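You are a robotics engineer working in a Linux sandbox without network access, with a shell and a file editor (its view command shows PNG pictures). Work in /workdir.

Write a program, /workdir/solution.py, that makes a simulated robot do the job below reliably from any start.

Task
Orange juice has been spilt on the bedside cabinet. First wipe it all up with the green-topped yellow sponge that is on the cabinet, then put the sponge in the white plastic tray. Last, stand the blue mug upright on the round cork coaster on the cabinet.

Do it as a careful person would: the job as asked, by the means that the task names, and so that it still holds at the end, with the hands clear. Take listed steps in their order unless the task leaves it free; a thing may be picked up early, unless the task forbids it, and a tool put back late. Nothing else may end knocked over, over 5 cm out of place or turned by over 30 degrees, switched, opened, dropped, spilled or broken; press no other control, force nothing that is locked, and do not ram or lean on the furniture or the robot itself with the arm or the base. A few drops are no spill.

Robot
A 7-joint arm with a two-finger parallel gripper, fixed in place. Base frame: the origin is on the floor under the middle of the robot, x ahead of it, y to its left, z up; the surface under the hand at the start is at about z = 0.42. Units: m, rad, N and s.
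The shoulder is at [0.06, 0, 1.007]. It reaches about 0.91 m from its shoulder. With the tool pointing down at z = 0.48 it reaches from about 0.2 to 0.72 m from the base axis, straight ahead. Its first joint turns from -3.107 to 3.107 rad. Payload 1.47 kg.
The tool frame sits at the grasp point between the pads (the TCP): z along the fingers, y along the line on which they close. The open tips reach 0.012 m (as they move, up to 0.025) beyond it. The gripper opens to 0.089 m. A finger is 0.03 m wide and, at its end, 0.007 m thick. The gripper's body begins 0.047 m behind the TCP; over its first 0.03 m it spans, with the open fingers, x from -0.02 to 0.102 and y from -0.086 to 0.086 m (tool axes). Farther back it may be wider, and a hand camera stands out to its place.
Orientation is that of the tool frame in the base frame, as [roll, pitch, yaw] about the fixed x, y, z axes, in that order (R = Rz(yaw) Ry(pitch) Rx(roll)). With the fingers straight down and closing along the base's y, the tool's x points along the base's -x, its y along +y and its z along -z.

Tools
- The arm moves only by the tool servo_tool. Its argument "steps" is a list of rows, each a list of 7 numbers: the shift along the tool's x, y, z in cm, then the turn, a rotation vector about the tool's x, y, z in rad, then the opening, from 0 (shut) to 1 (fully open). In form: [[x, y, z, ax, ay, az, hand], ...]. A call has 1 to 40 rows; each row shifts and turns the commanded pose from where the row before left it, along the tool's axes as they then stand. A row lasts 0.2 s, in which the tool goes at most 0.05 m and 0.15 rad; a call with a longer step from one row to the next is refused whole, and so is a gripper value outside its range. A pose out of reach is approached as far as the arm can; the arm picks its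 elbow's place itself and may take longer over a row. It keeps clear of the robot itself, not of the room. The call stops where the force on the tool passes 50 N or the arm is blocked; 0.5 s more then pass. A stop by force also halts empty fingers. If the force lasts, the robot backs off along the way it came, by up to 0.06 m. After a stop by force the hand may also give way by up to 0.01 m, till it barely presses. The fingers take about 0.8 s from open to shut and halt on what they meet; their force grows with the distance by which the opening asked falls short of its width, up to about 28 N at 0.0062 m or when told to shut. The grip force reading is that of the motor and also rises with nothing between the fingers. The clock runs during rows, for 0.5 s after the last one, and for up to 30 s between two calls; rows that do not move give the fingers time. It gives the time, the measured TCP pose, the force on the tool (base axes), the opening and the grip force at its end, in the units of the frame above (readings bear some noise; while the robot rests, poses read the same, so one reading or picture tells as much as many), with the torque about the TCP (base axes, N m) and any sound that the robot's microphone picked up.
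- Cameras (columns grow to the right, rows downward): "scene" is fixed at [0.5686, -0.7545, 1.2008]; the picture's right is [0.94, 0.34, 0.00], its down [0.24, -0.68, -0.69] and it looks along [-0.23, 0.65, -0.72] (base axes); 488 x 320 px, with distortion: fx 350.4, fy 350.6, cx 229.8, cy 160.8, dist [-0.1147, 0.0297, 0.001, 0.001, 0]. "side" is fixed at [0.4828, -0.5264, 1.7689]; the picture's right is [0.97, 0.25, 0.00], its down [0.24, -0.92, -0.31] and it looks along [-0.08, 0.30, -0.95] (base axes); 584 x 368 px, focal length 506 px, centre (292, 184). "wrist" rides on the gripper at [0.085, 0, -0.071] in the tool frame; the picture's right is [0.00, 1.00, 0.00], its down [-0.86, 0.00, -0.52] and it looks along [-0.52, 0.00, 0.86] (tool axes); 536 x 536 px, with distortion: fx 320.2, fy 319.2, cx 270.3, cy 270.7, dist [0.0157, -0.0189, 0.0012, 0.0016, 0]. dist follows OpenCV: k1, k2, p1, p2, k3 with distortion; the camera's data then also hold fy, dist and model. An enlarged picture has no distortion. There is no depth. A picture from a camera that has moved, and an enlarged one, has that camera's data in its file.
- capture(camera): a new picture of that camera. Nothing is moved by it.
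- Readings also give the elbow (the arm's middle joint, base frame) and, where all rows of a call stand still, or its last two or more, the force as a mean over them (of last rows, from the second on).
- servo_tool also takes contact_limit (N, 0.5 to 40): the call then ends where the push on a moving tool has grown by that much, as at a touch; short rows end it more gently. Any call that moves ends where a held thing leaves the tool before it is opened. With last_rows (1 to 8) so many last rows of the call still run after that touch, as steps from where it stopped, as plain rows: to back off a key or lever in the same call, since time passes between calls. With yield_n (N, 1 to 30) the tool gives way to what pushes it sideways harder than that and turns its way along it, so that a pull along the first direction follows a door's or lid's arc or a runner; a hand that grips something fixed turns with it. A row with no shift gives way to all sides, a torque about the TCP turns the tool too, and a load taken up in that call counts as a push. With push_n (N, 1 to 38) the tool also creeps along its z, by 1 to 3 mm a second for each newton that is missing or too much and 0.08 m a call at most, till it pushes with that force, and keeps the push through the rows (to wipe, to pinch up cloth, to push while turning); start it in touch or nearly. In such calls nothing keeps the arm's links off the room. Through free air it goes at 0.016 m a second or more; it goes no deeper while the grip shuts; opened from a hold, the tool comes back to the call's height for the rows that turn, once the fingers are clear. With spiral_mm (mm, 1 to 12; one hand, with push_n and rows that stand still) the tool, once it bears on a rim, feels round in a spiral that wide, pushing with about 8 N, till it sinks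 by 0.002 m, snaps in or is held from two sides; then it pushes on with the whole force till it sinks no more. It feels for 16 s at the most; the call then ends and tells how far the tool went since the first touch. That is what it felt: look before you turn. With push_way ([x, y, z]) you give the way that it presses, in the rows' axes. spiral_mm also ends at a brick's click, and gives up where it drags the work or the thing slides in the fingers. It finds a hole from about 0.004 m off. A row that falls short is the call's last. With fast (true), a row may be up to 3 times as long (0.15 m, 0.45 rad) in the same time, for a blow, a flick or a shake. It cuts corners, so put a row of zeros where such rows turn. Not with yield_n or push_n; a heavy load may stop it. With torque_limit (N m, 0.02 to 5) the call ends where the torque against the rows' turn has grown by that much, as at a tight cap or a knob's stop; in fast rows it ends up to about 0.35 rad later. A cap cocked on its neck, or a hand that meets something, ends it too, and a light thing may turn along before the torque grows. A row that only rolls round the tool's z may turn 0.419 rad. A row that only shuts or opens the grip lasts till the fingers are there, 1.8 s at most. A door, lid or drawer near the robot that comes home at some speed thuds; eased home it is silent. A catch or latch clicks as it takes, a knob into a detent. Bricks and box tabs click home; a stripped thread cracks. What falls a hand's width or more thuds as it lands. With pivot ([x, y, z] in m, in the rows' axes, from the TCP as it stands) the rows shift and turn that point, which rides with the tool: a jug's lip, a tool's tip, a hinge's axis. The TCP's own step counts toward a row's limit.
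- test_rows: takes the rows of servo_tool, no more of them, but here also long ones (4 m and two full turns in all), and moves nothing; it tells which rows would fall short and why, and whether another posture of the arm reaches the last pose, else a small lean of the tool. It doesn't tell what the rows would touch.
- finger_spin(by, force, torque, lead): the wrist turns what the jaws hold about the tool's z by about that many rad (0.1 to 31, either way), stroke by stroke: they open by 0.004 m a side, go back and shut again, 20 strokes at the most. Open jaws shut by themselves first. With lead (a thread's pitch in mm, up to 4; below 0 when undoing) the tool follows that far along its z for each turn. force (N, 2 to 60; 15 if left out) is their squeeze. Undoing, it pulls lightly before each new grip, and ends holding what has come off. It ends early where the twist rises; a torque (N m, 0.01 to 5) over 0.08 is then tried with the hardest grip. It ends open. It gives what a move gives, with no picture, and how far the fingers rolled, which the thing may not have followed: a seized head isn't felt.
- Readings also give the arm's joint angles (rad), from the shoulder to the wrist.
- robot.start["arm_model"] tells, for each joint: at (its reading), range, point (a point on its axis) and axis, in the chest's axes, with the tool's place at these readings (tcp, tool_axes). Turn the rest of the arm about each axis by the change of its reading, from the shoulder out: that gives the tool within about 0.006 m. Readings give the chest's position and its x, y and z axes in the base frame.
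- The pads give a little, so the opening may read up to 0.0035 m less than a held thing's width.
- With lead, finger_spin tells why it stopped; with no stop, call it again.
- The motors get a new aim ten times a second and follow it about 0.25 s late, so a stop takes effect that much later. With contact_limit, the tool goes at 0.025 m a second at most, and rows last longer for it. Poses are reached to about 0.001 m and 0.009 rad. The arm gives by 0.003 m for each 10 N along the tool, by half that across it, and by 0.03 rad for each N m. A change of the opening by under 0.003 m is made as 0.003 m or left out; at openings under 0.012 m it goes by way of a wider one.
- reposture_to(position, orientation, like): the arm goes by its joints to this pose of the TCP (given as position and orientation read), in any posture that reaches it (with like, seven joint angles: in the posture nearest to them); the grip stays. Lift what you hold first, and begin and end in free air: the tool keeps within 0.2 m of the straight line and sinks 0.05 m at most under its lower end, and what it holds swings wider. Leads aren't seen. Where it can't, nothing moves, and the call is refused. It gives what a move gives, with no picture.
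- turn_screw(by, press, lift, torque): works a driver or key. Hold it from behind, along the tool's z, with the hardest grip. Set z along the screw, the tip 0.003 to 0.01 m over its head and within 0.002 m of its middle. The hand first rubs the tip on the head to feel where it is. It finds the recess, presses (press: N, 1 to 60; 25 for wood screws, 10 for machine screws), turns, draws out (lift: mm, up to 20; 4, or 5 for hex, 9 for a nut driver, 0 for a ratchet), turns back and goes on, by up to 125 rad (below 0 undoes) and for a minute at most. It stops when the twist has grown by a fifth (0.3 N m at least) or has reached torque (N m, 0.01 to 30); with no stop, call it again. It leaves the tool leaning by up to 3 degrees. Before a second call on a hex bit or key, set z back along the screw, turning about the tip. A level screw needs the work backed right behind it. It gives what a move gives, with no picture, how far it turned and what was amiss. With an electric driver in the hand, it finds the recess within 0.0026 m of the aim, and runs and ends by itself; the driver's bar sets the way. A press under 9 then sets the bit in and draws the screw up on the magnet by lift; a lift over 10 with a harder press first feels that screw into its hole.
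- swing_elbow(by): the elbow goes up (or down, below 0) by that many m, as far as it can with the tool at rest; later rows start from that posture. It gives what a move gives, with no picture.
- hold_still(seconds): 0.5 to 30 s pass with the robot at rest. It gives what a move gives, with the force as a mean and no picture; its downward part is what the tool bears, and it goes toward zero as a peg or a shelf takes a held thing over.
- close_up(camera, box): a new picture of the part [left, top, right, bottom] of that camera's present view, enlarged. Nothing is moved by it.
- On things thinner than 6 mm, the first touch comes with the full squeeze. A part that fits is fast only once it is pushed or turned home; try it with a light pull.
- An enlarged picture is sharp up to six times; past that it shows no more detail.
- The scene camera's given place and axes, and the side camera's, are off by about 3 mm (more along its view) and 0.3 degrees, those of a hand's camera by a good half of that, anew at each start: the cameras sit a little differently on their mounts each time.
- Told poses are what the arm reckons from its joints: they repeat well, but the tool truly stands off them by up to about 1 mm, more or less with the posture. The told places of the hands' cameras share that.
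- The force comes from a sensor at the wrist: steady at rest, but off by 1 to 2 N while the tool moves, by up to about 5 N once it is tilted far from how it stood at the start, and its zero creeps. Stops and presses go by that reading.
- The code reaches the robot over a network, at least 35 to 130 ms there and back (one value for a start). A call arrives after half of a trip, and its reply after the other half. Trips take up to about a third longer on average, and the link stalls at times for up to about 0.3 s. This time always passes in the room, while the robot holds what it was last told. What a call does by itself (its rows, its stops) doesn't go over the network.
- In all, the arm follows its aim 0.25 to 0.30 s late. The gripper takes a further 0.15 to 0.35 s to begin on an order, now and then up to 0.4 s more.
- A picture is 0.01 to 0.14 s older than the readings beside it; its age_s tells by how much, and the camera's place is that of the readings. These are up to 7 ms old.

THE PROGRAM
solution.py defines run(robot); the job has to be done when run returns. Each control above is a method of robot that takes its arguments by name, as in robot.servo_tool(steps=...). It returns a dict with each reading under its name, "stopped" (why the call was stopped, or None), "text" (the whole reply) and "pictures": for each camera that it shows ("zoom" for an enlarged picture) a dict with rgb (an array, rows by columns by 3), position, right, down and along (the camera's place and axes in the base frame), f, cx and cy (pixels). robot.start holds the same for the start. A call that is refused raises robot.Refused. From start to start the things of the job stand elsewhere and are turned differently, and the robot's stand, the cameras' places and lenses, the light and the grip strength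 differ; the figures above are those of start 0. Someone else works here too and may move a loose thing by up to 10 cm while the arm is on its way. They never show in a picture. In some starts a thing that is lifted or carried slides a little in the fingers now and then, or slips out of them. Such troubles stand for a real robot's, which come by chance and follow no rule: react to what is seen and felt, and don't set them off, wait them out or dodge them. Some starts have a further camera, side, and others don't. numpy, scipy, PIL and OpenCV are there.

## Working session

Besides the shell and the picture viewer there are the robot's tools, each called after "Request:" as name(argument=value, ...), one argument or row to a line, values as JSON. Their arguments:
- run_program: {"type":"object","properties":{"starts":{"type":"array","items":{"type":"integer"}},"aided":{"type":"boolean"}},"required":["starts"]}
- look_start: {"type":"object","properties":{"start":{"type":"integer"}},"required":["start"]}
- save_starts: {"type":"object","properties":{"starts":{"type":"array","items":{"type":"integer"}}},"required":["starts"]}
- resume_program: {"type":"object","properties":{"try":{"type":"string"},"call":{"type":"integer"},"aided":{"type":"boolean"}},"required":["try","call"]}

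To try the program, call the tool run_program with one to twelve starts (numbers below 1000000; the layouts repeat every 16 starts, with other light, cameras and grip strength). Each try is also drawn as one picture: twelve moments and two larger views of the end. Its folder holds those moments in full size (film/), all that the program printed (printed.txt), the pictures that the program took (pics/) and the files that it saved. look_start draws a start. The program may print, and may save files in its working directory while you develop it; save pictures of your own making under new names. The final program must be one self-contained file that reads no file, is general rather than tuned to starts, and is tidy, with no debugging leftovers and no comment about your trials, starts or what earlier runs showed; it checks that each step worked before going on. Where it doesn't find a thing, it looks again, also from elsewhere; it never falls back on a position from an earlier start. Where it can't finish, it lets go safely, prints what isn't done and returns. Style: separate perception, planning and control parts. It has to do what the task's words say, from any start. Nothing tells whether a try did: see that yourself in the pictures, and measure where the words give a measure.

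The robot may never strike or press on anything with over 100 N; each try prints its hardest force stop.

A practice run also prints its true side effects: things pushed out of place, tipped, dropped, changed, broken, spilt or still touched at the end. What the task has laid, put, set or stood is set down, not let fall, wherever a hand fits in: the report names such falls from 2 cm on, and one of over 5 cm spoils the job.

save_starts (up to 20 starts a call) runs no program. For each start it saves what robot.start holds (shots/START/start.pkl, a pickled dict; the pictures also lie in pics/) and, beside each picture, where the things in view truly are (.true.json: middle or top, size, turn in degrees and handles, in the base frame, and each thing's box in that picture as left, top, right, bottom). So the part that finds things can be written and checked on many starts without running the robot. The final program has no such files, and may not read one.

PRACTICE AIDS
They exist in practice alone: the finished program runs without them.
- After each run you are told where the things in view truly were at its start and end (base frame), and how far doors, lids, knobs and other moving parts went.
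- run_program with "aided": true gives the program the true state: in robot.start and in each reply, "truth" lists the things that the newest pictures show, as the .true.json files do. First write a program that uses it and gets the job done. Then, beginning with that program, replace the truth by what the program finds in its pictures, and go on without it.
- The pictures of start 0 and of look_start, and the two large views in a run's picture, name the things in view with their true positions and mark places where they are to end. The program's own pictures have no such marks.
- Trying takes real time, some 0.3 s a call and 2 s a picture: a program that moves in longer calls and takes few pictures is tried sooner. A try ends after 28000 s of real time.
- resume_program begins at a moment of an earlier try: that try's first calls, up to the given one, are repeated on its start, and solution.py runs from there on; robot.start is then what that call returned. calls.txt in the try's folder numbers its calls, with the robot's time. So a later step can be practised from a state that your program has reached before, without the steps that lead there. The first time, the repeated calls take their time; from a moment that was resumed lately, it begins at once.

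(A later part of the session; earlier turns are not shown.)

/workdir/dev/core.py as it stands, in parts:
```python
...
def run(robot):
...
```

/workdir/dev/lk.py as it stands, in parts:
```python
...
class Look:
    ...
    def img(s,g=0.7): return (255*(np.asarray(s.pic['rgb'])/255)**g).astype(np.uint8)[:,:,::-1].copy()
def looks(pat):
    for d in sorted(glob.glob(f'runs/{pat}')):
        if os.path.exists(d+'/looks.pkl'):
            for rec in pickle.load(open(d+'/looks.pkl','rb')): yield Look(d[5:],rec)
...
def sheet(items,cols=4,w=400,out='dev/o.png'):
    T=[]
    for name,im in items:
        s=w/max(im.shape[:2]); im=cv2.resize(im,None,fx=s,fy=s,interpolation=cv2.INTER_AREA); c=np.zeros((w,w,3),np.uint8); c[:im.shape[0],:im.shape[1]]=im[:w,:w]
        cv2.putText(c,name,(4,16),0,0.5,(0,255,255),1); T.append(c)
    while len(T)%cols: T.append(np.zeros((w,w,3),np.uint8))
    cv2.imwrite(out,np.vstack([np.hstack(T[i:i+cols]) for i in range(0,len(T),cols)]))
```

```bash
cd /workdir; awk '/^4[0-9] /{p=1} p' runs/022_start7/log.txt | cut -c1-170 | head -14; echo; awk '/^9[7-9] /{p=1} p' runs/022_start2/log.txt | cut -c1-170 | head -14; echo;  awk '/^7[3-9] /{p=1} p' runs/022_start5/log.txt | cut -c1-170 | head -44
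python3 - <<'E'
import sys; sys.path.insert(0,'dev')
from lk import *
f=lambda pat,a,b:[(f'{l.run[4:]} {l.n} {l.who[5:25]}',l.img()) for l in looks(pat) if a<=l.n<=b and l.cam=='wrist']
sheet(f('022_start2',88,104)[:6]+f('022_start5',84,108)[:6],6,300)
E
```

```text
40 t68 _follow2<feel<reach_round n10 [-0.119 -0.321 0.538 h14 l-0.10] o0.0888 g0 F[0.2, 0.1, 0.2] J[-0.7, 1.1, -0.2, 1.8, 0.3, 0.3, -1.3] W0.088 
41 look<close_in<take_mug wrist 
42 t72 _follow2<feel<reach_round n15 [-0.120 -0.323 0.483 h14 l-0.10] o0.0888 g0 F[0.2, 0.3, 0.0] J[-0.7, 1.3, -0.2, 1.6, 0.3, 0.3, -1.2] W0.034 
43 t74 _follow2<grip<take_mug n3 [-0.120 -0.323 0.484 h14 l-0.10] o0.0771 g28 F[-0.1, -0.4, 0.0] J[-0.7, 1.3, -0.2, 1.6, 0.3, 0.3, -1.2] W0.034 
44 look<check_hold<take_mug wrist hold [0.0, 0.0, 0.062, -3.142, -0.1, 0.0]
45 t77 _follow2<move<take_mug n9 [-0.120 -0.323 0.588 h14 l-0.10] o0.0621 g1 F[-0.2, -0.1, -0.1] J[-0.6, 1.0, -0.2, 1.9, 0.3, 0.4, -1.3] W0.140 stopped in row 9: the held
      truth mug [-0.048, -0.394, 0.466] -118.0 tilt 95
PRINT Setback: the arm stopped in row 9: the held thing left the tool; the commanded pose is now the measured one
46 t79 _follow2<grip<release n3 [-0.120 -0.323 0.588 h14 l-0.10] o0.0888 g0 F[0.0, 0.1, -0.2] J[-0.6, 1.0, -0.2, 1.9, 0.3, 0.4, -1.3] W0.140 
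     TEXT heard: thud
      MOVED mug [-0.032, -0.479, 0.031] -81.0 tilt 89
47 t84 _follow2<move<travel n21 [0.039 0.002 0.710 h14 l0.00] o0.0888 g0 F[0.2, 0.2, 0.1] J[0.1, 0.5, -0.2, 2.2, 0.2, 0.5, -0.6] W0.174 
48 t85 _follow2<move<travel n4 [0.032 0.002 0.711 h14 l-0.00] o0.0888 g0 F[0.2, 0.0, 0.1] J[0.1, 0.5, -0.2, 2.2, 0.2, 0.4, -0.6] W0.183 
49 look<look_at<search wrist 

97 look<look_at<right_mug wrist 
98 t202 _follow2<move<travel n19 [-0.040 0.260 0.710 h-4 l0.60] o0.0883 g0 F[0.6, -0.2, -0.2] J[0.3, 0.7, 0.5, 2.7, 0.8, -0.9, -0.1] W0.062 
99 t204 straighten<travel<take_fallen_mug n0 [-0.040 0.260 0.710 h-4 l0.60] o0.0883 g0 F[0.6, 0.0, -0.2] J[0.8, 0.6, 0.0, 2.7, 0.6, -0.7, 0.3] W0.063 
100 t205 straighten<travel<take_fallen_mug n0 [-0.040 0.260 0.710 h-4 l0.60] o0.0883 g0 F[0.8, -0.3, -0.4] J[1.1, 0.6, -0.3, 2.8, 0.5, -0.7, 0.5] W0.061 
101 t206 straighten<travel<take_fallen_mug n0 [-0.040 0.260 0.710 h-4 l0.60] o0.0883 g0 F[0.6, -0.2, -0.4] J[1.3, 0.6, -0.5, 2.8, 0.3, -0.7, 0.7] W0.061 
102 t209 _follow2<move<travel n11 [-0.079 0.276 0.516 h-5 l0.60] o0.0883 g0 F[0.7, -0.2, -0.4] J[1.6, 1.5, -0.5, 2.4, 0.2, -0.8, 1.5] W-0.021 
103 look<take_fallen_mug<right_mug wrist 
PRINT Setback: the mug is not where it was
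104 t217 _follow2<feel<recover n17 [-0.079 0.277 0.580 h-5 l0.60] o0.0883 g0 F[0.8, -0.1, -0.6] J[1.6, 1.3, -0.6, 2.6, 0.1, -0.8, 1.4] W-0.003 
105 t221 _follow2<move<travel n19 [-0.000 0.011 0.711 h-5 l-0.00] o0.0883 g0 F[0.3, 0.1, -0.3] J[0.6, 1.0, -1.1, 2.1, -1.9, -0.9, 2.0] W0.084 
106 t222 straighten<travel<look_at n0 [-0.000 0.011 0.711 h-5 l0.00] o0.0883 g0 F[0.1, 0.0, -0.4] J[0.6, 1.0, -1.1, 2.1, -1.9, -0.9, 2.0] W0.084 
107 t224 _follow2<move<travel n5 [0.038 0.010 0.710 h-5 l0.00] o0.0883 g0 F[0.5, 0.2, 0.0] J[0.6, 1.1, -1.1, 1.9, -2.0, -1.0, 2.1] W0.037 
108 look<look_at<search wrist 
109 look<right_mug<stand_mug scene 

73 t146 _follow2<grip<take_fallen_mug n3 [-0.109 -0.156 0.458 h-210 l0.39] o0.0769 g28 F[-0.4, 0.5, 3.2] J[-0.5, 1.2, -0.2, 2.0, 0.5, 0.4, 2.6] W0.067 
74 t149 _follow2<move<take_fallen_mug n10 [-0.110 -0.156 0.565 h-210 l0.38] o0.0769 g28 F[-0.6, 0.5, -3.1] J[-0.4, 0.9, -0.3, 2.2, 0.5, 0.5, 2.6] W0.084 
      truth mug [-0.128, -0.132, 0.579] 58.0 tilt 90
75 t155 _follow2<move<travel n22 [-0.001 0.260 0.564 h-107 l0.30] o0.0769 g28 F[0.2, -0.9, -3.6] J[1.4, 1.1, -0.5, 2.3, 0.2, 0.0, 2.7] W0.037 
      truth mug [-0.021, 0.234, 0.572] 172.0 tilt 93
76 t156 _follow2<move<travel n5 [-0.055 0.270 0.565 h-107 l0.30] o0.0769 g28 F[0.5, -0.9, -3.2] J[1.6, 1.1, -0.5, 2.4, 0.4, 0.0, 2.7] W0.004 
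      truth mug [-0.075, 0.244, 0.572] 172.0 tilt 93
77 t161 _follow2<feel<set_down n17 [-0.057 0.280 0.503 h-102 l0.30] o0.0769 g27 F[0.3, -0.9, -3.3] J[1.5, 1.3, -0.4, 2.3, 0.4, -0.0, 2.7] W-0.001 
      truth mug [-0.075, 0.253, 0.511] 177.0 tilt 93
78 t163 _follow2<feel<set_down n8 [-0.055 0.271 0.480 h-102 l0.30] o0.0769 g28 F[0.1, -0.9, -3.3] J[1.5, 1.3, -0.4, 2.2, 0.6, -0.1, 2.5] W0.011 
      truth mug [-0.074, 0.243, 0.487] 177.0 tilt 93
79 t165 _follow2<feel<set_down n10 [-0.056 0.270 0.462 h-102 l0.30] o0.0769 g28 F[0.1, -1.0, -3.4] J[1.5, 1.4, -0.3, 2.1, 0.6, -0.1, 2.5] W0.010 stopped in row 7: the for
      truth mug [-0.074, 0.243, 0.469] 177.0 tilt 92
80 t166 _follow2<feel<set_down n6 [-0.056 0.270 0.461 h-102 l0.30] o0.0769 g28 F[0.1, -1.2, -3.5] J[1.5, 1.4, -0.3, 2.1, 0.6, -0.1, 2.5] W0.010 stopped in row 2: the forc
81 t168 _follow2<grip<release n3 [-0.056 0.271 0.461 h-102 l0.31] o0.0884 g0 F[0.0, -1.0, -0.4] J[1.5, 1.4, -0.4, 2.1, 0.6, -0.1, 2.5] W0.011 
      MOVED mug [-0.077, 0.244, 0.466] 176.0 tilt 89
82 t172 _follow2<feel<set_down n14 [-0.057 0.270 0.511 h-102 l0.31] o0.0884 g0 F[0.0, -0.9, -0.4] J[1.6, 1.2, -0.4, 2.3, 0.6, -0.0, 2.5] W0.006 
      MOVED mug [-0.062, 0.243, 0.471] 177.0 tilt 89
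83 look<right_mug<stand_mug scene 
84 t174 _follow2<move<travel n9 [-0.056 0.270 0.702 h-102 l0.31] o0.0884 g0 F[0.3, -1.0, -0.8] J[2.0, 0.7, -0.9, 2.7, 0.4, 0.3, 2.5] W0.102 
     TEXT out of reach, approached as far as the arm can: row 7 (row 7: the arm would meet the robot's body; short by 0.008 m and 0.0 rad)
      MOVED mug [-0.124, 0.251, 0.451] 176.0 tilt 89
85 t177 _follow2<move<travel n7 [-0.030 0.169 0.710 h-102 l0.00] o0.0884 g0 F[0.0, -0.2, -0.2] J[0.8, 0.2, -0.4, 2.8, 0.5, 0.2, 1.7] W0.183 
86 look<look_at<search wrist 
87 t178 _follow2<move<travel n3 [-0.030 0.169 0.710 h-102 l0.00] o0.0884 g0 F[-0.1, 0.1, -0.3] J[0.8, 0.2, -0.4, 2.8, 0.5, 0.2, 1.7] W0.183 
88 t180 straighten<travel<look_at n0 [-0.030 0.169 0.710 h-102 l0.00] o0.0884 g0 F[-0.4, -0.3, -0.2] J[0.3, 0.2, -0.0, 2.8, -0.0, 0.2, 2.1] W0.180 
89 t182 _follow2<move<travel n7 [-0.110 0.225 0.710 h-90 l-0.00] o0.0884 g0 F[-0.1, -0.2, -0.2] J[0.5, 0.1, 0.0, 2.9, -0.1, 0.1, 2.2] W0.154 
90 look<look_at<right_mug wrist 
91 t186 _follow2<move<travel n18 [-0.069 0.256 0.710 h0 l-0.01] o0.0884 g0 F[-0.1, -0.2, -0.1] J[0.1, 0.2, 0.4, 2.7, -0.4, 0.2, 0.9] W0.168 
92 t188 straighten<travel<look_at n0 [-0.069 0.256 0.710 h0 l-0.01] o0.0884 g0 F[0.0, -0.2, -0.5] J[0.6, 0.2, 0.0, 2.8, 0.0, 0.2, 0.6] W0.166 
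93 t189 _follow2<move<travel n4 [-0.079 0.254 0.709 h0 l0.00] o0.0884 g0 F[0.0, -0.5, 0.1] J[0.6, 0.2, 0.0, 2.8, -0.0, 0.1, 0.6] W0.161 
94 look<look_at<right_mug wrist 
95 t194 _follow2<move<travel n17 [-0.070 0.261 0.711 h90 l-0.00] o0.0884 g0 F[-0.3, -0.1, -0.5] J[0.2, 0.2, 0.3, 2.7, -0.4, 0.2, -0.7] W0.168 
96 t196 _follow2<move<travel n5 [-0.110 0.285 0.710 h90 l0.00] o0.0884 g0 F[0.0, -0.1, -0.3] J[0.3, 0.2, 0.3, 2.8, -0.4, 0.1, -0.5] W0.155 
97 look<look_at<right_mug wrist 
98 t202 _follow2<move<travel n3 [-0.110 0.285 0.710 h90 l0.00] o0.0884 g0 F[-0.1, -0.3, -0.5] J[0.3, 0.2, 0.3, 2.8, -0.4, 0.1, -0.5] W0.155 
99 t205 _follow2<move<travel n13 [-0.083 0.187 0.537 h77 l0.32] o0.0884 g0 F[-0.5, 0.8, -0.1] J[-0.4, 1.0, 0.4, 2.4, -0.0, 0.1, -1.5] W0.093 
100 look<take_fallen_mug<right_mug wrist 
PRINT Setback: the mug is not where it was
101 t212 _follow2<feel<recover n12 [-0.084 0.188 0.580 h77 l0.32] o0.0884 g0 F[-0.8, 1.0, -0.3] J[-0.5, 0.9, 0.4, 2.5, -0.0, 0.2, -1.5] W0.101 
102 t216 _follow2<move<travel n16 [0.001 0.047 0.710 h77 l-0.00] o0.0884 g0 F[-0.6, 0.1, -0.4] J[-0.5, 0.3, 0.3, 2.7, -0.4, 0.2, -1.1] W0.196 
103 t217 straighten<travel<look_at n0 [0.000 0.047 0.710 h77 l-0.00] o0.0884 g0 F[-0.1, 0.2, -0.5] J[-0.1, 0.2, 0.0, 2.7, 0.0, 0.2, -1.4] W0.197 
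104 t219 _follow2<move<travel n4 [0.013 0.047 0.710 h77 l-0.00] o0.0884 g0 F[-0.2, -0.1, -0.2] J[-0.1, 0.3, 0.0, 2.7, -0.0, 0.2, -1.4] W0.205 
105 look<look_at<search wrist 
```

View /workdir/dev/o.png

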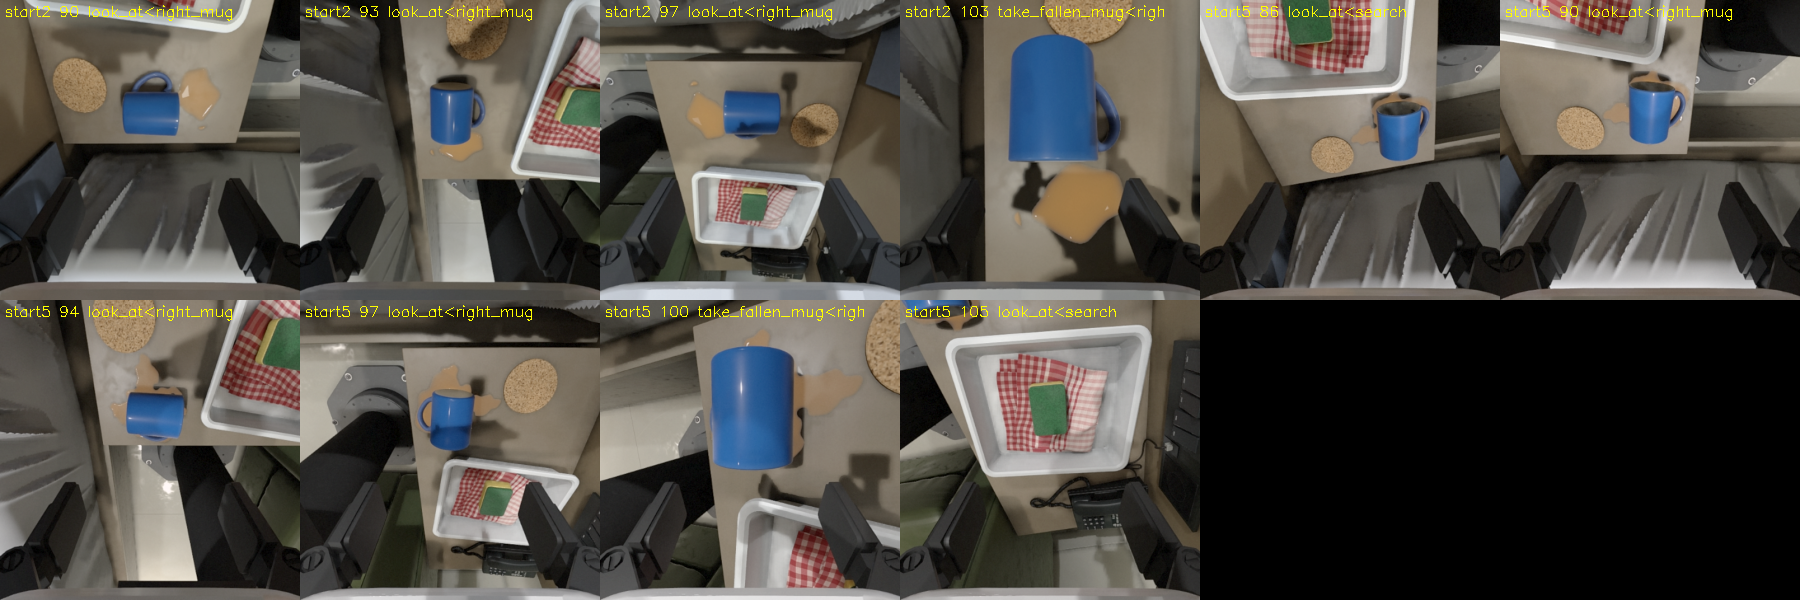

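```bash
cd /workdir && ls -la . src dev | head -100 && wc -l src/*.py
```

```text
.:
total 104
drwxr-xr-x  8 agent agent  4096 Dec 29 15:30 .
drwxr-xr-x 22 root  root   4096 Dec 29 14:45 ..
drwxr-xr-x  4 agent agent  4096 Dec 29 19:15 dev
drwxr-xr-x  2 agent agent  4096 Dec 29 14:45 pics
drwxr-xr-x 74 agent agent  4096 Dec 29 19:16 runs
drwxr-xr-x 38 agent agent  4096 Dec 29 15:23 shots
-rw-r--r--  1 agent agent 73133 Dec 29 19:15 solution.py
drwxr-xr-x  2 agent agent  4096 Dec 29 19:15 src
drwxr-xr-x  3 agent agent  4096 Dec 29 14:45 start0

dev:
total 173324
drwxr-xr-x 4 agent agent      4096 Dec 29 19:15 .
drwxr-xr-x 8 agent agent      4096 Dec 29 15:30 ..
-rw-r--r-- 1 agent agent      2546 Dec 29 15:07 base.py
-rw-r--r-- 1 agent agent        82 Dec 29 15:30 build.sh
-rw-r--r-- 1 agent agent     68091 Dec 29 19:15 core.py
-rw-r--r-- 1 agent agent      1442 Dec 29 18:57 drop.py
-rw-r--r-- 1 agent agent       380 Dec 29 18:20 drop_data.py
-rw-r--r-- 1 agent agent       307 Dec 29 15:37 dump.py
-rw-r--r-- 1 agent agent       342 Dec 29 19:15 ed.py
-rw-r--r-- 1 agent agent       857 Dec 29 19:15 ev.py
-rw-r--r-- 1 agent agent       685 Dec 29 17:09 exp1.py
-rw-r--r-- 1 agent agent       264 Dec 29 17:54 exp2.py
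-rw-r--r-- 1 agent agent      3704 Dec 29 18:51 fits.pkl
-rw-r--r-- 1 agent agent       449 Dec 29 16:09 fk.py
-rw-r--r-- 1 agent agent      2134 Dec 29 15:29 geo.py
-rw-r--r-- 1 agent agent       912 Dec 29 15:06 hand.py
-rw-r--r-- 1 agent agent      2075 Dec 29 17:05 lk.py
-rw-r--r-- 1 agent agent      3600 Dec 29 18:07 log.py
-rw-r--r-- 1 agent agent   3625697 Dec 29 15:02 m_scene.png
-rw-r--r-- 1 agent agent   3771413 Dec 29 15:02 m_side.png
-rw-r--r-- 1 agent agent   4068760 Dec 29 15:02 m_wrist.png
-rw-r--r-- 1 agent agent       616 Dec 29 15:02 mont.py
-rw-r--r-- 1 agent agent   1321399 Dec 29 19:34 o.png
-rw-r--r-- 1 agent agent    995234 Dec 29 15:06 o2.png
-rw-r--r-- 1 agent agent      1312 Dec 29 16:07 probe.py
-rw-r--r-- 1 agent agent 163264438 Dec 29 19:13 rims.pkl
-rw-r--r-- 1 agent agent       704 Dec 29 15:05 sheet.py
-rw-r--r-- 1 agent agent     58607 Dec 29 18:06 sol_017.py
-rw-r--r-- 1 agent agent     59053 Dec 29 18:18 sol_018.py
-rw-r--r-- 1 agent agent     59053 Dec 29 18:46 sol_020.py
drwxr-xr-x 2 agent agent      4096 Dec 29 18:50 src_020
drwxr-xr-x 2 agent agent      4096 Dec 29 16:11 src_v1
-rw-r--r-- 1 agent agent      1149 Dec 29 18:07 summ.py
-rw-r--r-- 1 agent agent      2629 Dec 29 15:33 survey.py
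-rw-r--r-- 1 agent agent       616 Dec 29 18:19 t.py
-rw-r--r-- 1 agent agent      1237 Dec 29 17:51 t10.py
-rw-r--r-- 1 agent agent      3289 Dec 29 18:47 t11.py
-rw-r--r-- 1 agent agent      1005 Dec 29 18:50 t12.py
-rw-r--r-- 1 agent agent      1040 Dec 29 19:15 t13.py
-rw-r--r-- 1 agent agent      1348 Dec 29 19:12 t14.py
-rw-r--r-- 1 agent agent      1094 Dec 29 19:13 t15.py
-rw-r--r-- 1 agent agent      1744 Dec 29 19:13 t16.py
-rw-r--r-- 1 agent agent      1100 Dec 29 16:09 t2.py
-rw-r--r-- 1 agent agent      1656 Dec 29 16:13 t3.py
-rw-r--r-- 1 agent agent      1258 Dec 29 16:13 t4.py
-rw-r--r-- 1 agent agent      1151 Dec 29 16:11 t5.py
-rw-r--r-- 1 agent agent       894 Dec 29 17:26 t6.py
-rw-r--r-- 1 agent agent      1500 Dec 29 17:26 t7.py
-rw-r--r-- 1 agent agent       990 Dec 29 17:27 t8.py
-rw-r--r-- 1 agent agent      1099 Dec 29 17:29 t9.py
-rw-r--r-- 1 agent agent       856 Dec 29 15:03 tr.py

src:
total 84
drwxr-xr-x 2 agent agent  4096 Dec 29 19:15 .
drwxr-xr-x 8 agent agent  4096 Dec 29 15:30 ..
-rw-r--r-- 1 agent agent  7834 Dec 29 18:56 a_head.py
-rw-r--r-- 1 agent agent 18754 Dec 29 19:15 b_percept.py
-rw-r--r-- 1 agent agent 18692 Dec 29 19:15 c_plan.py
-rw-r--r-- 1 agent agent  6115 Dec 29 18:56 d_control.py
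-rw-r--r-- 1 agent agent 16696 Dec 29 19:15 e_job.py
  200 src/a_head.py
  365 src/b_percept.py
  340 src/c_plan.py
  135 src/d_control.py
  361 src/e_job.py
 1401 total
```

```bash
cd /workdir && cat src/a_*.py
```

```text
"""Wipe up the juice with the sponge, put the sponge in the tray, stand the mug on the coaster.

The file has five parts: models, perception, planning, control and the job itself.
Lengths are in m, angles in rad.  Places are given in the cabinet's frame: the origin lies
under the middle of its top, x points to the wall, y along the wall to the bed, z up from the floor.
"""
import itertools
import math
from contextlib import suppress
from dataclasses import astuple, dataclass, replace
from functools import cached_property, lru_cache

import cv2
import numpy as np
from scipy import ndimage, optimize
from scipy.spatial.transform import Rotation

# ======================================================================================
# Models: the sizes of things, frames and poses
# ======================================================================================

TOP_Z = 0.42
CABINET_SIZE = (0.39, 0.74)
TRAY_SIZE, TRAY_HEIGHT, TRAY_WALL, TRAY_FLOOR = (0.303, 0.255), 0.06, 0.028, 0.008
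SPONGE_SIZE = (0.09, 0.06, 0.032)
COASTER_RADIUS, COASTER_HEIGHT = 0.05, 0.006
MUG_RADIUS, MUG_HEIGHT, HANDLE_WIDTH = 0.039, 0.095, 0.013
FULL_OPENING = 0.0887
TURNS = np.radians(np.arange(0, 360, 5))


class Setback(Exception):
    """Something did not go as planned; the step has to be begun afresh."""


def wrap(angle):
    return (angle + math.pi) % (2 * math.pi) - math.pi


def unit(angle):
    return np.array([math.cos(angle), math.sin(angle)])


def about_z(angle):
    c, s = math.cos(angle), math.sin(angle)
    return np.array([[c, -s, 0.0], [s, c, 0.0], [0.0, 0.0, 1.0]])


@dataclass(frozen=True)
class Place:
    """Where a thing is and how it is turned, seen from above; it also serves as a frame."""
    x: float = 0.0
    y: float = 0.0
    yaw: float = 0.0

    @property
    def xy(self):
        return np.array([self.x, self.y])

    def outward(self, points):
        """Points of this frame, in the frame around it."""
        return np.asarray(points, float) @ about_z(self.yaw).T + (self.x, self.y, 0.0)

    def inward(self, points):
        """Points of the frame around it, in this frame."""
        return (np.asarray(points, float) - (self.x, self.y, 0.0)) @ about_z(self.yaw)

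    def compose(self, other):
        x, y, _ = self.outward((other.x, other.y, 0.0))
        return Place(x, y, self.yaw + other.yaw)

    def distance(self, other):
        return math.hypot(self.x - other.x, self.y - other.y)


@dataclass(frozen=True)
class Pose:
    """A pose of the tool in the cabinet's frame or, as a hold, in the frame of the thing that it holds.

    heading is where the camera's side of the hand points.  With lean and roll at 0 the fingers point
    straight down.  With lean above 0 the wrist tilts away from the camera's side; roll tilts it sideways.
    The same six numbers also serve to tell how a fallen mug lies.
    """
    x: float
    y: float
    z: float
    heading: float
    lean: float = 0.0
    roll: float = 0.0

    @classmethod
    def of(cls, position, rotation):
        roll, pitch, heading = Rotation.from_matrix(rotation).as_euler("xyz")
        return cls(*position, heading, -pitch, wrap(roll - math.pi))

    @property
    def position(self):
        return np.array([self.x, self.y, self.z])

    @cached_property
    def rotation(self):
        return Rotation.from_euler("xyz", (math.pi + self.roll, -self.lean, self.heading)).as_matrix()

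    def at(self, z):
        return replace(self, z=z)

    def shifted(self, dx=0.0, dy=0.0, dz=0.0):
        return replace(self, x=self.x + dx, y=self.y + dy, z=self.z + dz)

    def stepped(self, aside=0.0, ahead=0.0):
        """The pose shifted along the line on which the fingers close, and along the fingers."""
        return self.shifted(*(self.rotation @ (0.0, aside, ahead)))

    def compose(self, other):
        return Pose.of(self.outward(other.position), self.rotation @ other.rotation)

    def outward(self, points):
        """Points of the tool's frame, in the frame around it."""
        return np.asarray(points, float) @ self.rotation.T + self.position

    def inward(self, points):
        """Points of the frame around it, in the tool's frame."""
        return (np.asarray(points, float) - self.position) @ self.rotation

    def on(self, place, floor):
        """Where this hold on a thing puts the tool when the thing stands at the place, on a floor of that height."""
        x, y, z = place.outward(self.position)
        return replace(self, x=x, y=y, z=z + floor, heading=self.heading + place.yaw)


def block(low, high, spacing=0.012):
    """Points all over the faces of a box."""
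    axes = [np.linspace(a, b, max(2, math.ceil(abs(b - a) / spacing) + 1)) for a, b in zip(low, high)]
    points = np.stack(np.meshgrid(*axes, indexing="ij"), -1)
    inner = np.zeros(points.shape[:3], bool)
    inner[1:-1, 1:-1, 1:-1] = True
    return points[~inner]


def rings(radius, heights, count=24):
    angles = np.arange(count) * 2 * math.pi / count
    return np.array([(*(radius * unit(a)), z) for z in heights for a in angles])


def finger_shape(opening, side):
    """Points on one finger with its knuckle, in the tool's frame."""
    ahead = 0.013 * (1 - (opening / FULL_OPENING) ** 2.5)
    profile = [(0.012, 0.007, 0.015), (0.0, 0.011, 0.015), (-0.015, 0.014, 0.015), (-0.03, 0.02, 0.015),
               (-0.045, 0.028, 0.012), (-0.062, 0.042, 0.008), (-0.075, 0.042, 0.008)]
    return np.array([(x, side * (opening / 2 + y), z + ahead)
                     for z, thickness, half in profile for x in (-half, 0.0, half) for y in (0.0, thickness)])


PALM_SHAPE = block((-0.022, -0.05, -0.13), (0.022, 0.05, -0.047), 0.02)
HAND_BODY = np.vstack([PALM_SHAPE,
                       block((-0.057, -0.018, -0.125), (-0.03, 0.018, -0.083), 0.02),
                       block((0.068, -0.017, -0.095), (0.102, 0.017, -0.052), 0.017),
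                       rings(0.041, np.arange(-0.13, -0.31, -0.025), 12)])


@lru_cache(maxsize=16)
def hand_shape(opening):
    return np.vstack([HAND_BODY, finger_shape(opening, -1), finger_shape(opening, 1)])


# A mug that stands at the origin with its handle along x.
MUG_MIDDLE = np.array([0.0, 0.0, MUG_HEIGHT / 2])
MUG_BODY = rings(MUG_RADIUS, np.linspace(0.0, MUG_HEIGHT, 6))
MUG_ENDS = rings(MUG_RADIUS - 0.0007, (0.002, MUG_HEIGHT - 0.001)).reshape(2, -1, 3)  # where its blue ends
MUG_HANDLE = np.array([(0.04, 0, 0.072), (0.046, 0, 0.075), (0.054, 0, 0.078), (0.062, 0, 0.076), (0.069, 0, 0.069),
                       (0.072, 0, 0.058), (0.070, 0, 0.046), (0.063, 0, 0.035), (0.053, 0, 0.027), (0.04, 0, 0.022)])
HANDLE_SHAPE = np.vstack([MUG_HANDLE + (0.005, y, 0.0) for y in (-0.007, 0.007)])
MUG_SHAPE = np.vstack([MUG_BODY, HANDLE_SHAPE])
SPONGE_SHAPE = block((-SPONGE_SIZE[0] / 2, -SPONGE_SIZE[1] / 2 - 0.002, 0.0),
                     (SPONGE_SIZE[0] / 2, SPONGE_SIZE[1] / 2 + 0.002, SPONGE_SIZE[2]), 0.016)
TRAY_SHAPE = block((-TRAY_SIZE[0] / 2, -TRAY_SIZE[1] / 2, 0.0),
                   (TRAY_SIZE[0] / 2, TRAY_SIZE[1] / 2, TRAY_HEIGHT), 0.05)
COASTER_SHAPE = rings(COASTER_RADIUS, (0.0, COASTER_HEIGHT))


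@dataclass(frozen=True, eq=False)
class Thing:
    """A thing to carry."""
    name: str
    shape: np.ndarray
    bulges: np.ndarray  # the points that take up other room as it is turned
    width: float  # the opening of the fingers that hold it
    touch: float  # the force that tells that it has come down, in N
    sag: float  # how far it may hang below where it is thought to


SPONGE = Thing("sponge", SPONGE_SHAPE, SPONGE_SHAPE, 0.046, 2.0, 0.03)
MUG = Thing("mug", MUG_SHAPE, HANDLE_SHAPE, 2 * MUG_RADIUS, 3.0, 0.012)


def standing(shape, place, z=TOP_Z, scale=1.0):
    """The points of a shape that stands at a place, on a surface of height z."""
    return place.outward(shape * scale) + (0.0, 0.0, z)
```

```bash
cd /workdir && cat src/b_*.py
```

```text
# ======================================================================================
# Perception: from pictures to places
# ======================================================================================

class View:
    """One picture with its camera, referred to a frame that is given in the base frame."""

    def __init__(self, picture, frame):
        self.rgb = np.asarray(picture["rgb"], np.float32)
        self.origin = frame.inward(picture["position"])
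        axes = np.array([picture["right"], picture["down"], picture["along"]], float)
        self.axes = axes @ about_z(frame.yaw)
        self.focal = np.array([picture["f"], picture.get("fy", picture["f"])], float)
        self.centre = np.array([picture["cx"], picture["cy"]], float)
        self.dist = np.array(picture.get("dist", np.zeros(5)), float)
        self.clear = np.ones(self.rgb.shape[:2], np.uint8)

    def project(self, points):
        """The pixels of points; those far outside the field of view land outside the picture."""
        local = (np.asarray(points, float) - self.origin) @ self.axes.T
        depth = np.maximum(local[..., 2], 1e-3)
        x, y = local[..., 0] / depth, local[..., 1] / depth
        r2 = np.minimum(x * x + y * y, 1.6)
        k1, k2, p1, p2, k3 = self.dist
        radial = 1 + r2 * (k1 + r2 * (k2 + r2 * k3))
        x, y = np.clip(x, -3, 3), np.clip(y, -3, 3)
        bent = np.stack([x * radial + 2 * p1 * x * y + p2 * (r2 + 2 * x * x),
                         y * radial + 2 * p2 * x * y + p1 * (r2 + 2 * y * y)], -1)
        return bent * self.focal + self.centre

    def outline(self, points):
        """The mask of the pixels that the convex hull of the points covers."""
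        hull = cv2.convexHull(np.round(self.project(points) * 8).astype(np.int32))
        return cv2.fillConvexPoly(np.zeros_like(self.clear), hull, 1, shift=3).view(bool)

    def trace(self, points, width):
        """The mask of the pixels that a rod of that width covers, which runs through the points."""
        line = np.round(self.project(points) * 8).astype(np.int32)
        thickness = math.ceil(width * self.focal[0] / np.linalg.norm(points[0] - self.origin))
        return cv2.polylines(np.zeros_like(self.clear), [line], False, 1, thickness, shift=3).view(bool)

    def hide(self, points):
        self.clear[self.outline(points)] = 0

    def sample(self, points):
        """The colours at a 2-D array of points, and which of the points are in sight."""
        pixels = self.project(points).astype(np.float32)
        rgb = cv2.remap(self.rgb, pixels, None, cv2.INTER_LINEAR, borderMode=cv2.BORDER_REPLICATE)
        return rgb, cv2.remap(self.clear, pixels, None, cv2.INTER_NEAREST) > 0


class Map:
    """A view redrawn from straight above, true to scale at height z; rows run along x."""

    def __init__(self, view, z, size, cell, middle=Place()):
        self.cell, self.middle = cell, middle
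        self.half = np.round(np.array(size) / 2 / cell).astype(int)
        x, y = np.meshgrid(*[np.arange(-n, n + 1) * cell for n in self.half], indexing="ij")
        self.points = middle.outward(np.stack([x, y, np.full_like(x, z)], -1))
        self.rgb, self.seen = view.sample(self.points)

    def place(self, row, column, yaw=0.0):
        x, y = (np.array([row, column]) - self.half) * self.cell
        return self.middle.compose(Place(x, y, yaw))

    def cells(self, xy):
        """The rows and columns of points."""
        local = self.middle.inward(np.column_stack([xy, np.zeros(len(xy))]))[:, :2]
        return tuple((np.round(local / self.cell).astype(int) + self.half).T)

    def smooth(self, layer, sigma):
        return cv2.GaussianBlur(layer.astype(np.float32), (0, 0), sigma / self.cell)


def hues(rgb, grain=4.0):
    """log(red / green) and log(green / blue): colour without brightness."""
    level = np.log(rgb + grain)
    return level[..., 0] - level[..., 1], level[..., 1] - level[..., 2]


def is_green(rgb):
    red, yellow = hues(rgb, 0.7)
    return (red < -0.27) & (yellow > 0.1)


def is_green_or_yellow(rgb):
    red, yellow = hues(rgb, 15.0)
    return is_green(rgb) | (yellow > 0.5) & (red < 0.3 * yellow)


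def is_blue(rgb):
    red, yellow = hues(rgb)
    return (yellow < -0.3) & (red + yellow < -0.55)


def blobs(mask, least=1):
    """The connected parts of a mask that have at least so many cells, largest first."""
    count, labels, stats, _ = cv2.connectedComponentsWithStats(mask.astype(np.uint8))
    order = sorted(range(1, count), key=lambda i: -stats[i, cv2.CC_STAT_AREA])
    return [labels == i for i in order if stats[i, cv2.CC_STAT_AREA] >= least]


def peak(layer):
    return np.unravel_index(np.argmax(layer), layer.shape)


def fit_rectangle(views, z, size, guess, reach, turns, cell, bright):
    """The place near guess where a level rectangle best fits straight edges, and its score (0 to 1).

    It is tried at the given turns (in degrees).  With bright, only edges that are brighter on the inner side count.
    """
    best = (guess, 0.0)
    half = np.round(np.array(size) / 2 / cell).astype(int)
    steps = int(round(reach / cell))
    for turn in turns:
        score = 0.0
        for view in views:
            top = Map(view, z, np.array(size) + 2 * reach + 8 * cell, cell, replace(guess, yaw=guess.yaw + math.radians(turn)))
            level = top.smooth(np.log(top.rgb.min(-1) + 8.0), 0.7 * cell)
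            usable = ndimage.binary_erosion(top.seen, iterations=2)
            for axis in (0, 1):
                step = (np.roll(level, -1, axis) - np.roll(level, 1, axis)) * usable
                step = ndimage.uniform_filter1d(step, int(0.04 / cell) | 1, axis=1 - axis)
                for side in (-1, 1):
                    edge = np.tanh(np.maximum(-side * step, 0) / 0.3 if bright else np.abs(step) / 0.15)
                    edge = ndimage.uniform_filter1d(edge, 2 * half[1 - axis] + 1, axis=1 - axis)
                    row, column = top.half + side * half * np.eye(2, dtype=int)[axis]
                    score = score + edge[row - steps:row + steps + 1, column - steps:column + steps + 1]
        score /= 4 * len(views)
        index = peak(score)
        if score[index] > best[1]:
            best = (top.place(*(top.half + index - steps)), float(score[index]))
    return best


def fit_circle(top, layer, radius, gap, contrast):
    """Where a circle best parts high values of the layer within it from low ones around it.

    Gives the place, the mean fit (up to 1) of the part in sight and that part's share.
    """
    total, count, directions = 0.0, 0.0, 48
    for angle in np.arange(directions) * 2 * math.pi / directions:
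        shifts = [tuple(-np.round(r * unit(angle) / top.cell).astype(int)) for r in (radius - gap, radius + gap)]
        inner, outer = (np.roll(layer, shift, (0, 1)) for shift in shifts)
        usable = np.roll(top.seen, shifts[0], (0, 1)) & np.roll(top.seen, shifts[1], (0, 1))
        total = total + np.tanh((inner - outer) / contrast) * usable
        count = count + usable
    border = int((radius + gap) / top.cell) + 1
    score = np.zeros_like(layer)
    score[border:-border, border:-border] = top.smooth(total, 0.8 * top.cell)[border:-border, border:-border]
    index = peak(score)
    return top.place(*index), float(total[index] / max(count[index], 1)), float(count[index] / directions)


def on_cabinet(points, margin=0.0):
    return np.all(np.abs(np.asarray(points)[..., :2]) < np.array(CABINET_SIZE) / 2 + margin, -1)


def find_tray(views, guess=None):
    """The tray's place by its white rim, near guess or anywhere within the arm's reach."""
    z = TOP_Z + TRAY_HEIGHT
    if guess is None:
        guess, _ = fit_rectangle(views, z, TRAY_SIZE, Place(0.4, 0.0), 0.55, range(-90, 90, 5), 0.007, True)
    else:
        guess, _ = fit_rectangle(views, z, TRAY_SIZE, guess, 0.12, range(-30, 31, 5), 0.005, True)
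    tray, score = fit_rectangle(views, z, TRAY_SIZE, guess, 0.02, range(-4, 5), 0.003, True)
    return tray if score > 0.35 else None


def find_cabinet(views, guess):
    """The cabinet's place by the edges of its top."""
    guess, _ = fit_rectangle(views, TOP_Z, CABINET_SIZE, guess, 0.1, range(-8, 9), 0.004, False)
    cabinet, score = fit_rectangle(views, TOP_Z, CABINET_SIZE, guess, 0.01, np.arange(-1.5, 1.6, 0.5), 0.002, False)
    return cabinet if score > 0.25 else None


def find_sponge(view, floor=TOP_Z):
    """The place of the sponge, lying wholly in sight on a surface of the given height; yaw is along it.

    It is known by its green top or, where that is tilted or turned down, by its whole outline.
    """
    for has_colour, height, under, over in ((is_green, 0.0285, 0.008, 0.014), (is_green_or_yellow, 0.022, 0.016, 0.03)):
        top = Map(view, floor + height, np.add(CABINET_SIZE, 0.06), 0.0015)
        mask = ndimage.binary_fill_holes(has_colour(top.smooth(top.rgb, 0.001)) & top.seen)
        for blob in blobs(ndimage.binary_opening(mask, iterations=2), 0.6 * SPONGE_SIZE[0] * SPONGE_SIZE[1] / top.cell ** 2):
            (row, column), sides, angle = cv2.minAreaRect(np.argwhere(blob).astype(np.float32))
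            error = np.sort(sides)[::-1] * top.cell - SPONGE_SIZE[:2]
            whole = has_colour is is_green or top.seen[ndimage.binary_dilation(blob, iterations=2)].all()
            if whole and np.all(error > -under) and np.all(error < over):
                return top.place(row, column, math.radians(angle + (90 if sides[1] > sides[0] else 0)))
    return None


def find_coaster(view, least_share=0.7):
    """The coaster's place by its round edge, of which at least that share has to be in sight."""
    coaster = Place()
    for size, cell in ((np.add(CABINET_SIZE, 0.04), 0.002), ((0.125, 0.125), 0.0008)):
        top = Map(view, TOP_Z + COASTER_HEIGHT - 0.001, size, cell, coaster)
        rgb = top.smooth(top.rgb, 0.0012)
        top.seen &= ~ndimage.binary_dilation(is_blue(rgb), iterations=round(0.002 / cell))
        if not top.seen.any():
            return None
        orange = (rgb[..., 0] - rgb[..., 2]) / (np.median(rgb[top.seen, 0]) + 10.0)
        coaster, quality, share = fit_circle(top, orange, COASTER_RADIUS, 0.003, 0.2)
    return coaster if quality > 0.6 and share > least_share else None


def find_juice(view, known=None):
    """The points of the cabinet's top that are orange with juice, and a map of what was in sight and well lit.

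    Specks count only near a puddle or near the known wet points.
    """
    top = Map(view, TOP_Z, CABINET_SIZE, 0.002)
    top.seen &= on_cabinet(top.points, -0.004)
    if top.seen.sum() < 500:
        return np.empty((0, 2)), top
    red, green, blue = np.moveaxis(top.smooth(top.rgb, 0.0015), -1, 0)
    scale = np.median(red[top.seen]) + 10.0
    orange, reddish = [(layer - np.median(layer[top.seen])) / scale for layer in (red - blue, red - green)]
    wet = top.seen & (orange > 0.19) & (reddish > 0.08) & (reddish > 0.2 * orange) & (green > blue)
    puddles = sum(blobs(wet & (orange > 0.3), 0.0002 / top.cell ** 2), np.zeros_like(wet))
    if known is not None:
        puddles[top.cells(known)] = True
    near = ndimage.distance_transform_edt(~puddles) * top.cell < 0.05 if puddles.any() else puddles
    wet = sum(blobs(wet & near, 3), np.zeros_like(wet))
    top.seen &= red > 0.55 * scale
    return top.points[ndimage.binary_fill_holes(wet), :2], top


def spot_colour(view, has_colour, z, least_area):
    """The middle of the largest patch of a colour on the cabinet, taken to be at height z."""
    top = Map(view, z, np.add(CABINET_SIZE, 0.1), 0.002)
    mask = has_colour(top.smooth(top.rgb, 0.0015)) & top.seen
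    parts = blobs(ndimage.binary_closing(mask, iterations=3), least_area / top.cell ** 2)
    return top.place(*np.argwhere(parts[0]).mean(0)) if parts else None


def spot_sponge(view):
    """The rough place of the sponge, however it lies."""
    return find_sponge(view, TOP_Z + TRAY_FLOOR) or spot_colour(view, is_green_or_yellow, TOP_Z + SPONGE_SIZE[2], 0.002)


def spot_mug(view):
    """The rough place of the mug, however it lies."""
    return spot_colour(view, is_blue, TOP_Z + 0.55 * MUG_HEIGHT, 0.0001)


def find_rim(view, near, floor=TOP_Z):
    """The place of the upright mug by the blue ring round its white lip."""
    for size, cell, gap, radii in ((0.25, 0.0008, 0.002, (0.0372, 0.0384)), (0.1, 0.0004, 0.0016, (0.037, 0.038, 0.039, 0.04))):
        top = Map(view, floor + MUG_HEIGHT - 0.001, (size, size), cell, replace(near, yaw=0.0))
        warmth = top.smooth(sum(hues(top.rgb, 8.0)), 0.0005)
        not_blue = np.minimum(warmth, np.median(warmth))
        fits = [fit_circle(top, not_blue, radius, gap, 0.15) for radius in radii]
        near, quality, share = max(fits, key=lambda fit: fit[1] * fit[2])
    return near if quality > 0.48 and share > 0.6 else None


def find_handle(view, mug, floor=TOP_Z):
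    """Which way the handle points, from the blue that shows outside the mug's body."""
    body = view.outline(standing(MUG_BODY, mug, floor, (1.06, 1.06, 1.0)))
    angles = np.radians(np.arange(0, 360, 2))
    points = np.array([standing(MUG_HANDLE[1:-1], replace(mug, yaw=angle), floor) for angle in angles])
    rgb, seen = view.sample(points)
    pixels = view.project(points).astype(np.float32)
    seen &= cv2.remap(body.astype(np.uint8), pixels, None, cv2.INTER_NEAREST) == 0
    votes = ndimage.gaussian_filter1d((is_blue(rgb) & seen).sum(1).astype(float), 2.5, mode="wrap")
    return wrap(float(angles[np.argmax(votes)])) if votes.max() > 1.0 else None


def find_mug(view, floor=TOP_Z):
    """The place of the upright mug; yaw is where its handle points."""
    rough = spot_mug(view)
    mug = rough and find_rim(view, rough, floor)
    handle = mug and find_handle(view, mug, floor)
    return None if handle is None else replace(mug, yaw=handle)


def draw_mug(view, mug):
    """The masks of the blue that a mug in this pose shows and of the end that it shows, and which end that is.

    The foot counts as -1, the mouth as 1 and neither as 0.
    """
    height = mug.inward(view.origin)[2]
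    facing = int(height > MUG_HEIGHT) - int(height < 0)
    blue = view.outline(mug.outward(MUG_ENDS.reshape(-1, 3))) | view.trace(mug.outward(MUG_HANDLE), 0.01)
    end = view.outline(mug.outward(MUG_ENDS[int(facing > 0)] * (0.96, 0.96, 1.0))) if facing else np.zeros_like(blue)
    return blue & ~end, end, facing


def fit_mug(views, near):
    """The pose of the mug, however it lies, that best explains its blue in several views; None if there is little blue.

    Its foot is told from its white mouth by being beige, and by the curve of the handle.
    """
    around, sights = standing(rings(0.12, (0.0, 0.14)), near), []
    for view in views:
        rgb = cv2.GaussianBlur(view.rgb, (0, 0), 0.8)
        blue = is_blue(rgb) & view.outline(around) & (view.clear > 0)
        if blue.sum() > 100:
            sights.append((view, blue, np.tanh((0.22 - sum(hues(rgb))) / 0.1) * ~blue))
    if len(sights) < 2:
        return None

    def pose_of(values):
        rotation = Rotation.from_euler("ZYZ", values[3:]).as_matrix()
        return Pose.of(0.05 * values[:3] - rotation @ MUG_MIDDLE, rotation)

    def misfit(values):
        mug, wrong, area = pose_of(values), 0.0, 0
        for view, blue, white in sights:
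            drawn, end, facing = draw_mug(view, mug)
            wrong += np.count_nonzero((drawn ^ blue) & (view.clear > 0)) + np.maximum(-facing * white[end], 0).sum() / 2
            area += np.count_nonzero(drawn | blue)
        return wrong / area

    def refined(values, step):
        options = {"initial_simplex": np.vstack([values, values + step * np.eye(6)]), "xatol": 0.01, "fatol": 0.001}
        values = optimize.minimize(misfit, values, method="Nelder-Mead", options=options).x
        return min((values + (0, 0, 0, 0, flip, spin) for flip in (0, math.pi) for spin in TURNS), key=misfit)

    middles = np.concatenate([np.argwhere(blue).mean(0)[::-1] for _, blue, _ in sights])
    middle = optimize.least_squares(lambda point: np.concatenate([sight[0].project(point) for sight in sights]) - middles,
                                    (near.x, near.y, TOP_Z + MUG_RADIUS), x_scale=0.01).x
    guesses = [np.array([*(middle / 0.05), *angles]) for angles in itertools.product(TURNS[::6], np.linspace(0.2, 2.94, 7), TURNS[::18])]
    best = min((refined(refined(guess, 0.25), 0.15) for guess in sorted(guesses, key=misfit)[:4]), key=misfit)
    return pose_of(refined(refined(best, 0.15), -0.1))


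def measure_hold(view, pose, hold):
    """How the mug, taken with that hold, now sits in the hand, by the edges of its lip and foot; None if they are not seen.

    It can slide between the fingers, and tilt about the line on which they close.
    """
    level = np.log(view.rgb + 8.0)
    whiteness = 2 * level[..., 0] - level[..., 2]
    lip = hold.inward(rings(MUG_RADIUS - 0.0008, (MUG_HEIGHT - 0.001,), 48))
    foot = hold.inward([(*(MUG_RADIUS * unit(hold.heading - angle)), 0.003) for angle in np.linspace(-1.1, 1.1, 20)])

    def fits(slides, gap):
        ahead, aside, drop, tilt = slides.T[..., None]
        layer, contrasts = cv2.GaussianBlur(whiteness, (0, 0), gap / 2), []
        for edge in (lip, foot):
            x = np.cos(tilt) * edge[:, 0] + np.sin(tilt) * edge[:, 2] + ahead
            z = np.cos(tilt) * edge[:, 2] - np.sin(tilt) * edge[:, 0] + drop
            pixels = view.project(pose.outward(np.stack([x, edge[:, 1] + aside, z], -1)))
            tangent = np.gradient(pixels, axis=1)
            normal = tangent[..., ::-1] * (1, -1) / np.linalg.norm(tangent, axis=-1, keepdims=True)
            light, dark = (cv2.remap(layer, (pixels + side * gap * normal).astype(np.float32), None, cv2.INTER_LINEAR,
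                                     borderMode=cv2.BORDER_REPLICATE) for side in (1, -1))
            contrasts.append(np.tanh(np.maximum(light - dark, 0) / 0.8))
        return np.hstack(contrasts).mean(1) - 2.0 * slides[:, 3] ** 2 - 2.0 * np.abs(slides[:, 0])

    wide = (np.arange(-0.021, 0.022, 0.0015), (-0.0015, 0.0, 0.0015), np.arange(-0.012, 0.05, 0.0015), np.arange(-0.27, 0.28, 0.03))
    fine = np.linspace(-0.003, 0.003, 9)
    best = np.zeros(4)
    for gap, steps in ((5.0, wide), (3.0, (fine, fine[::2], fine, 13 * fine))):
        slides = best + np.array(list(itertools.product(*steps)))
        quality = np.concatenate([fits(part, gap) for part in np.array_split(slides, 8)])
        best = slides[np.argmax(quality)]
    if quality.max() < 0.3:
        return None
    ahead, _, drop, tilt = best
    rotation = hold.rotation @ Rotation.from_rotvec((0.0, -tilt, 0.0)).as_matrix()
    return Pose.of(hold.position - rotation @ (ahead, 0.0, drop), rotation)
```

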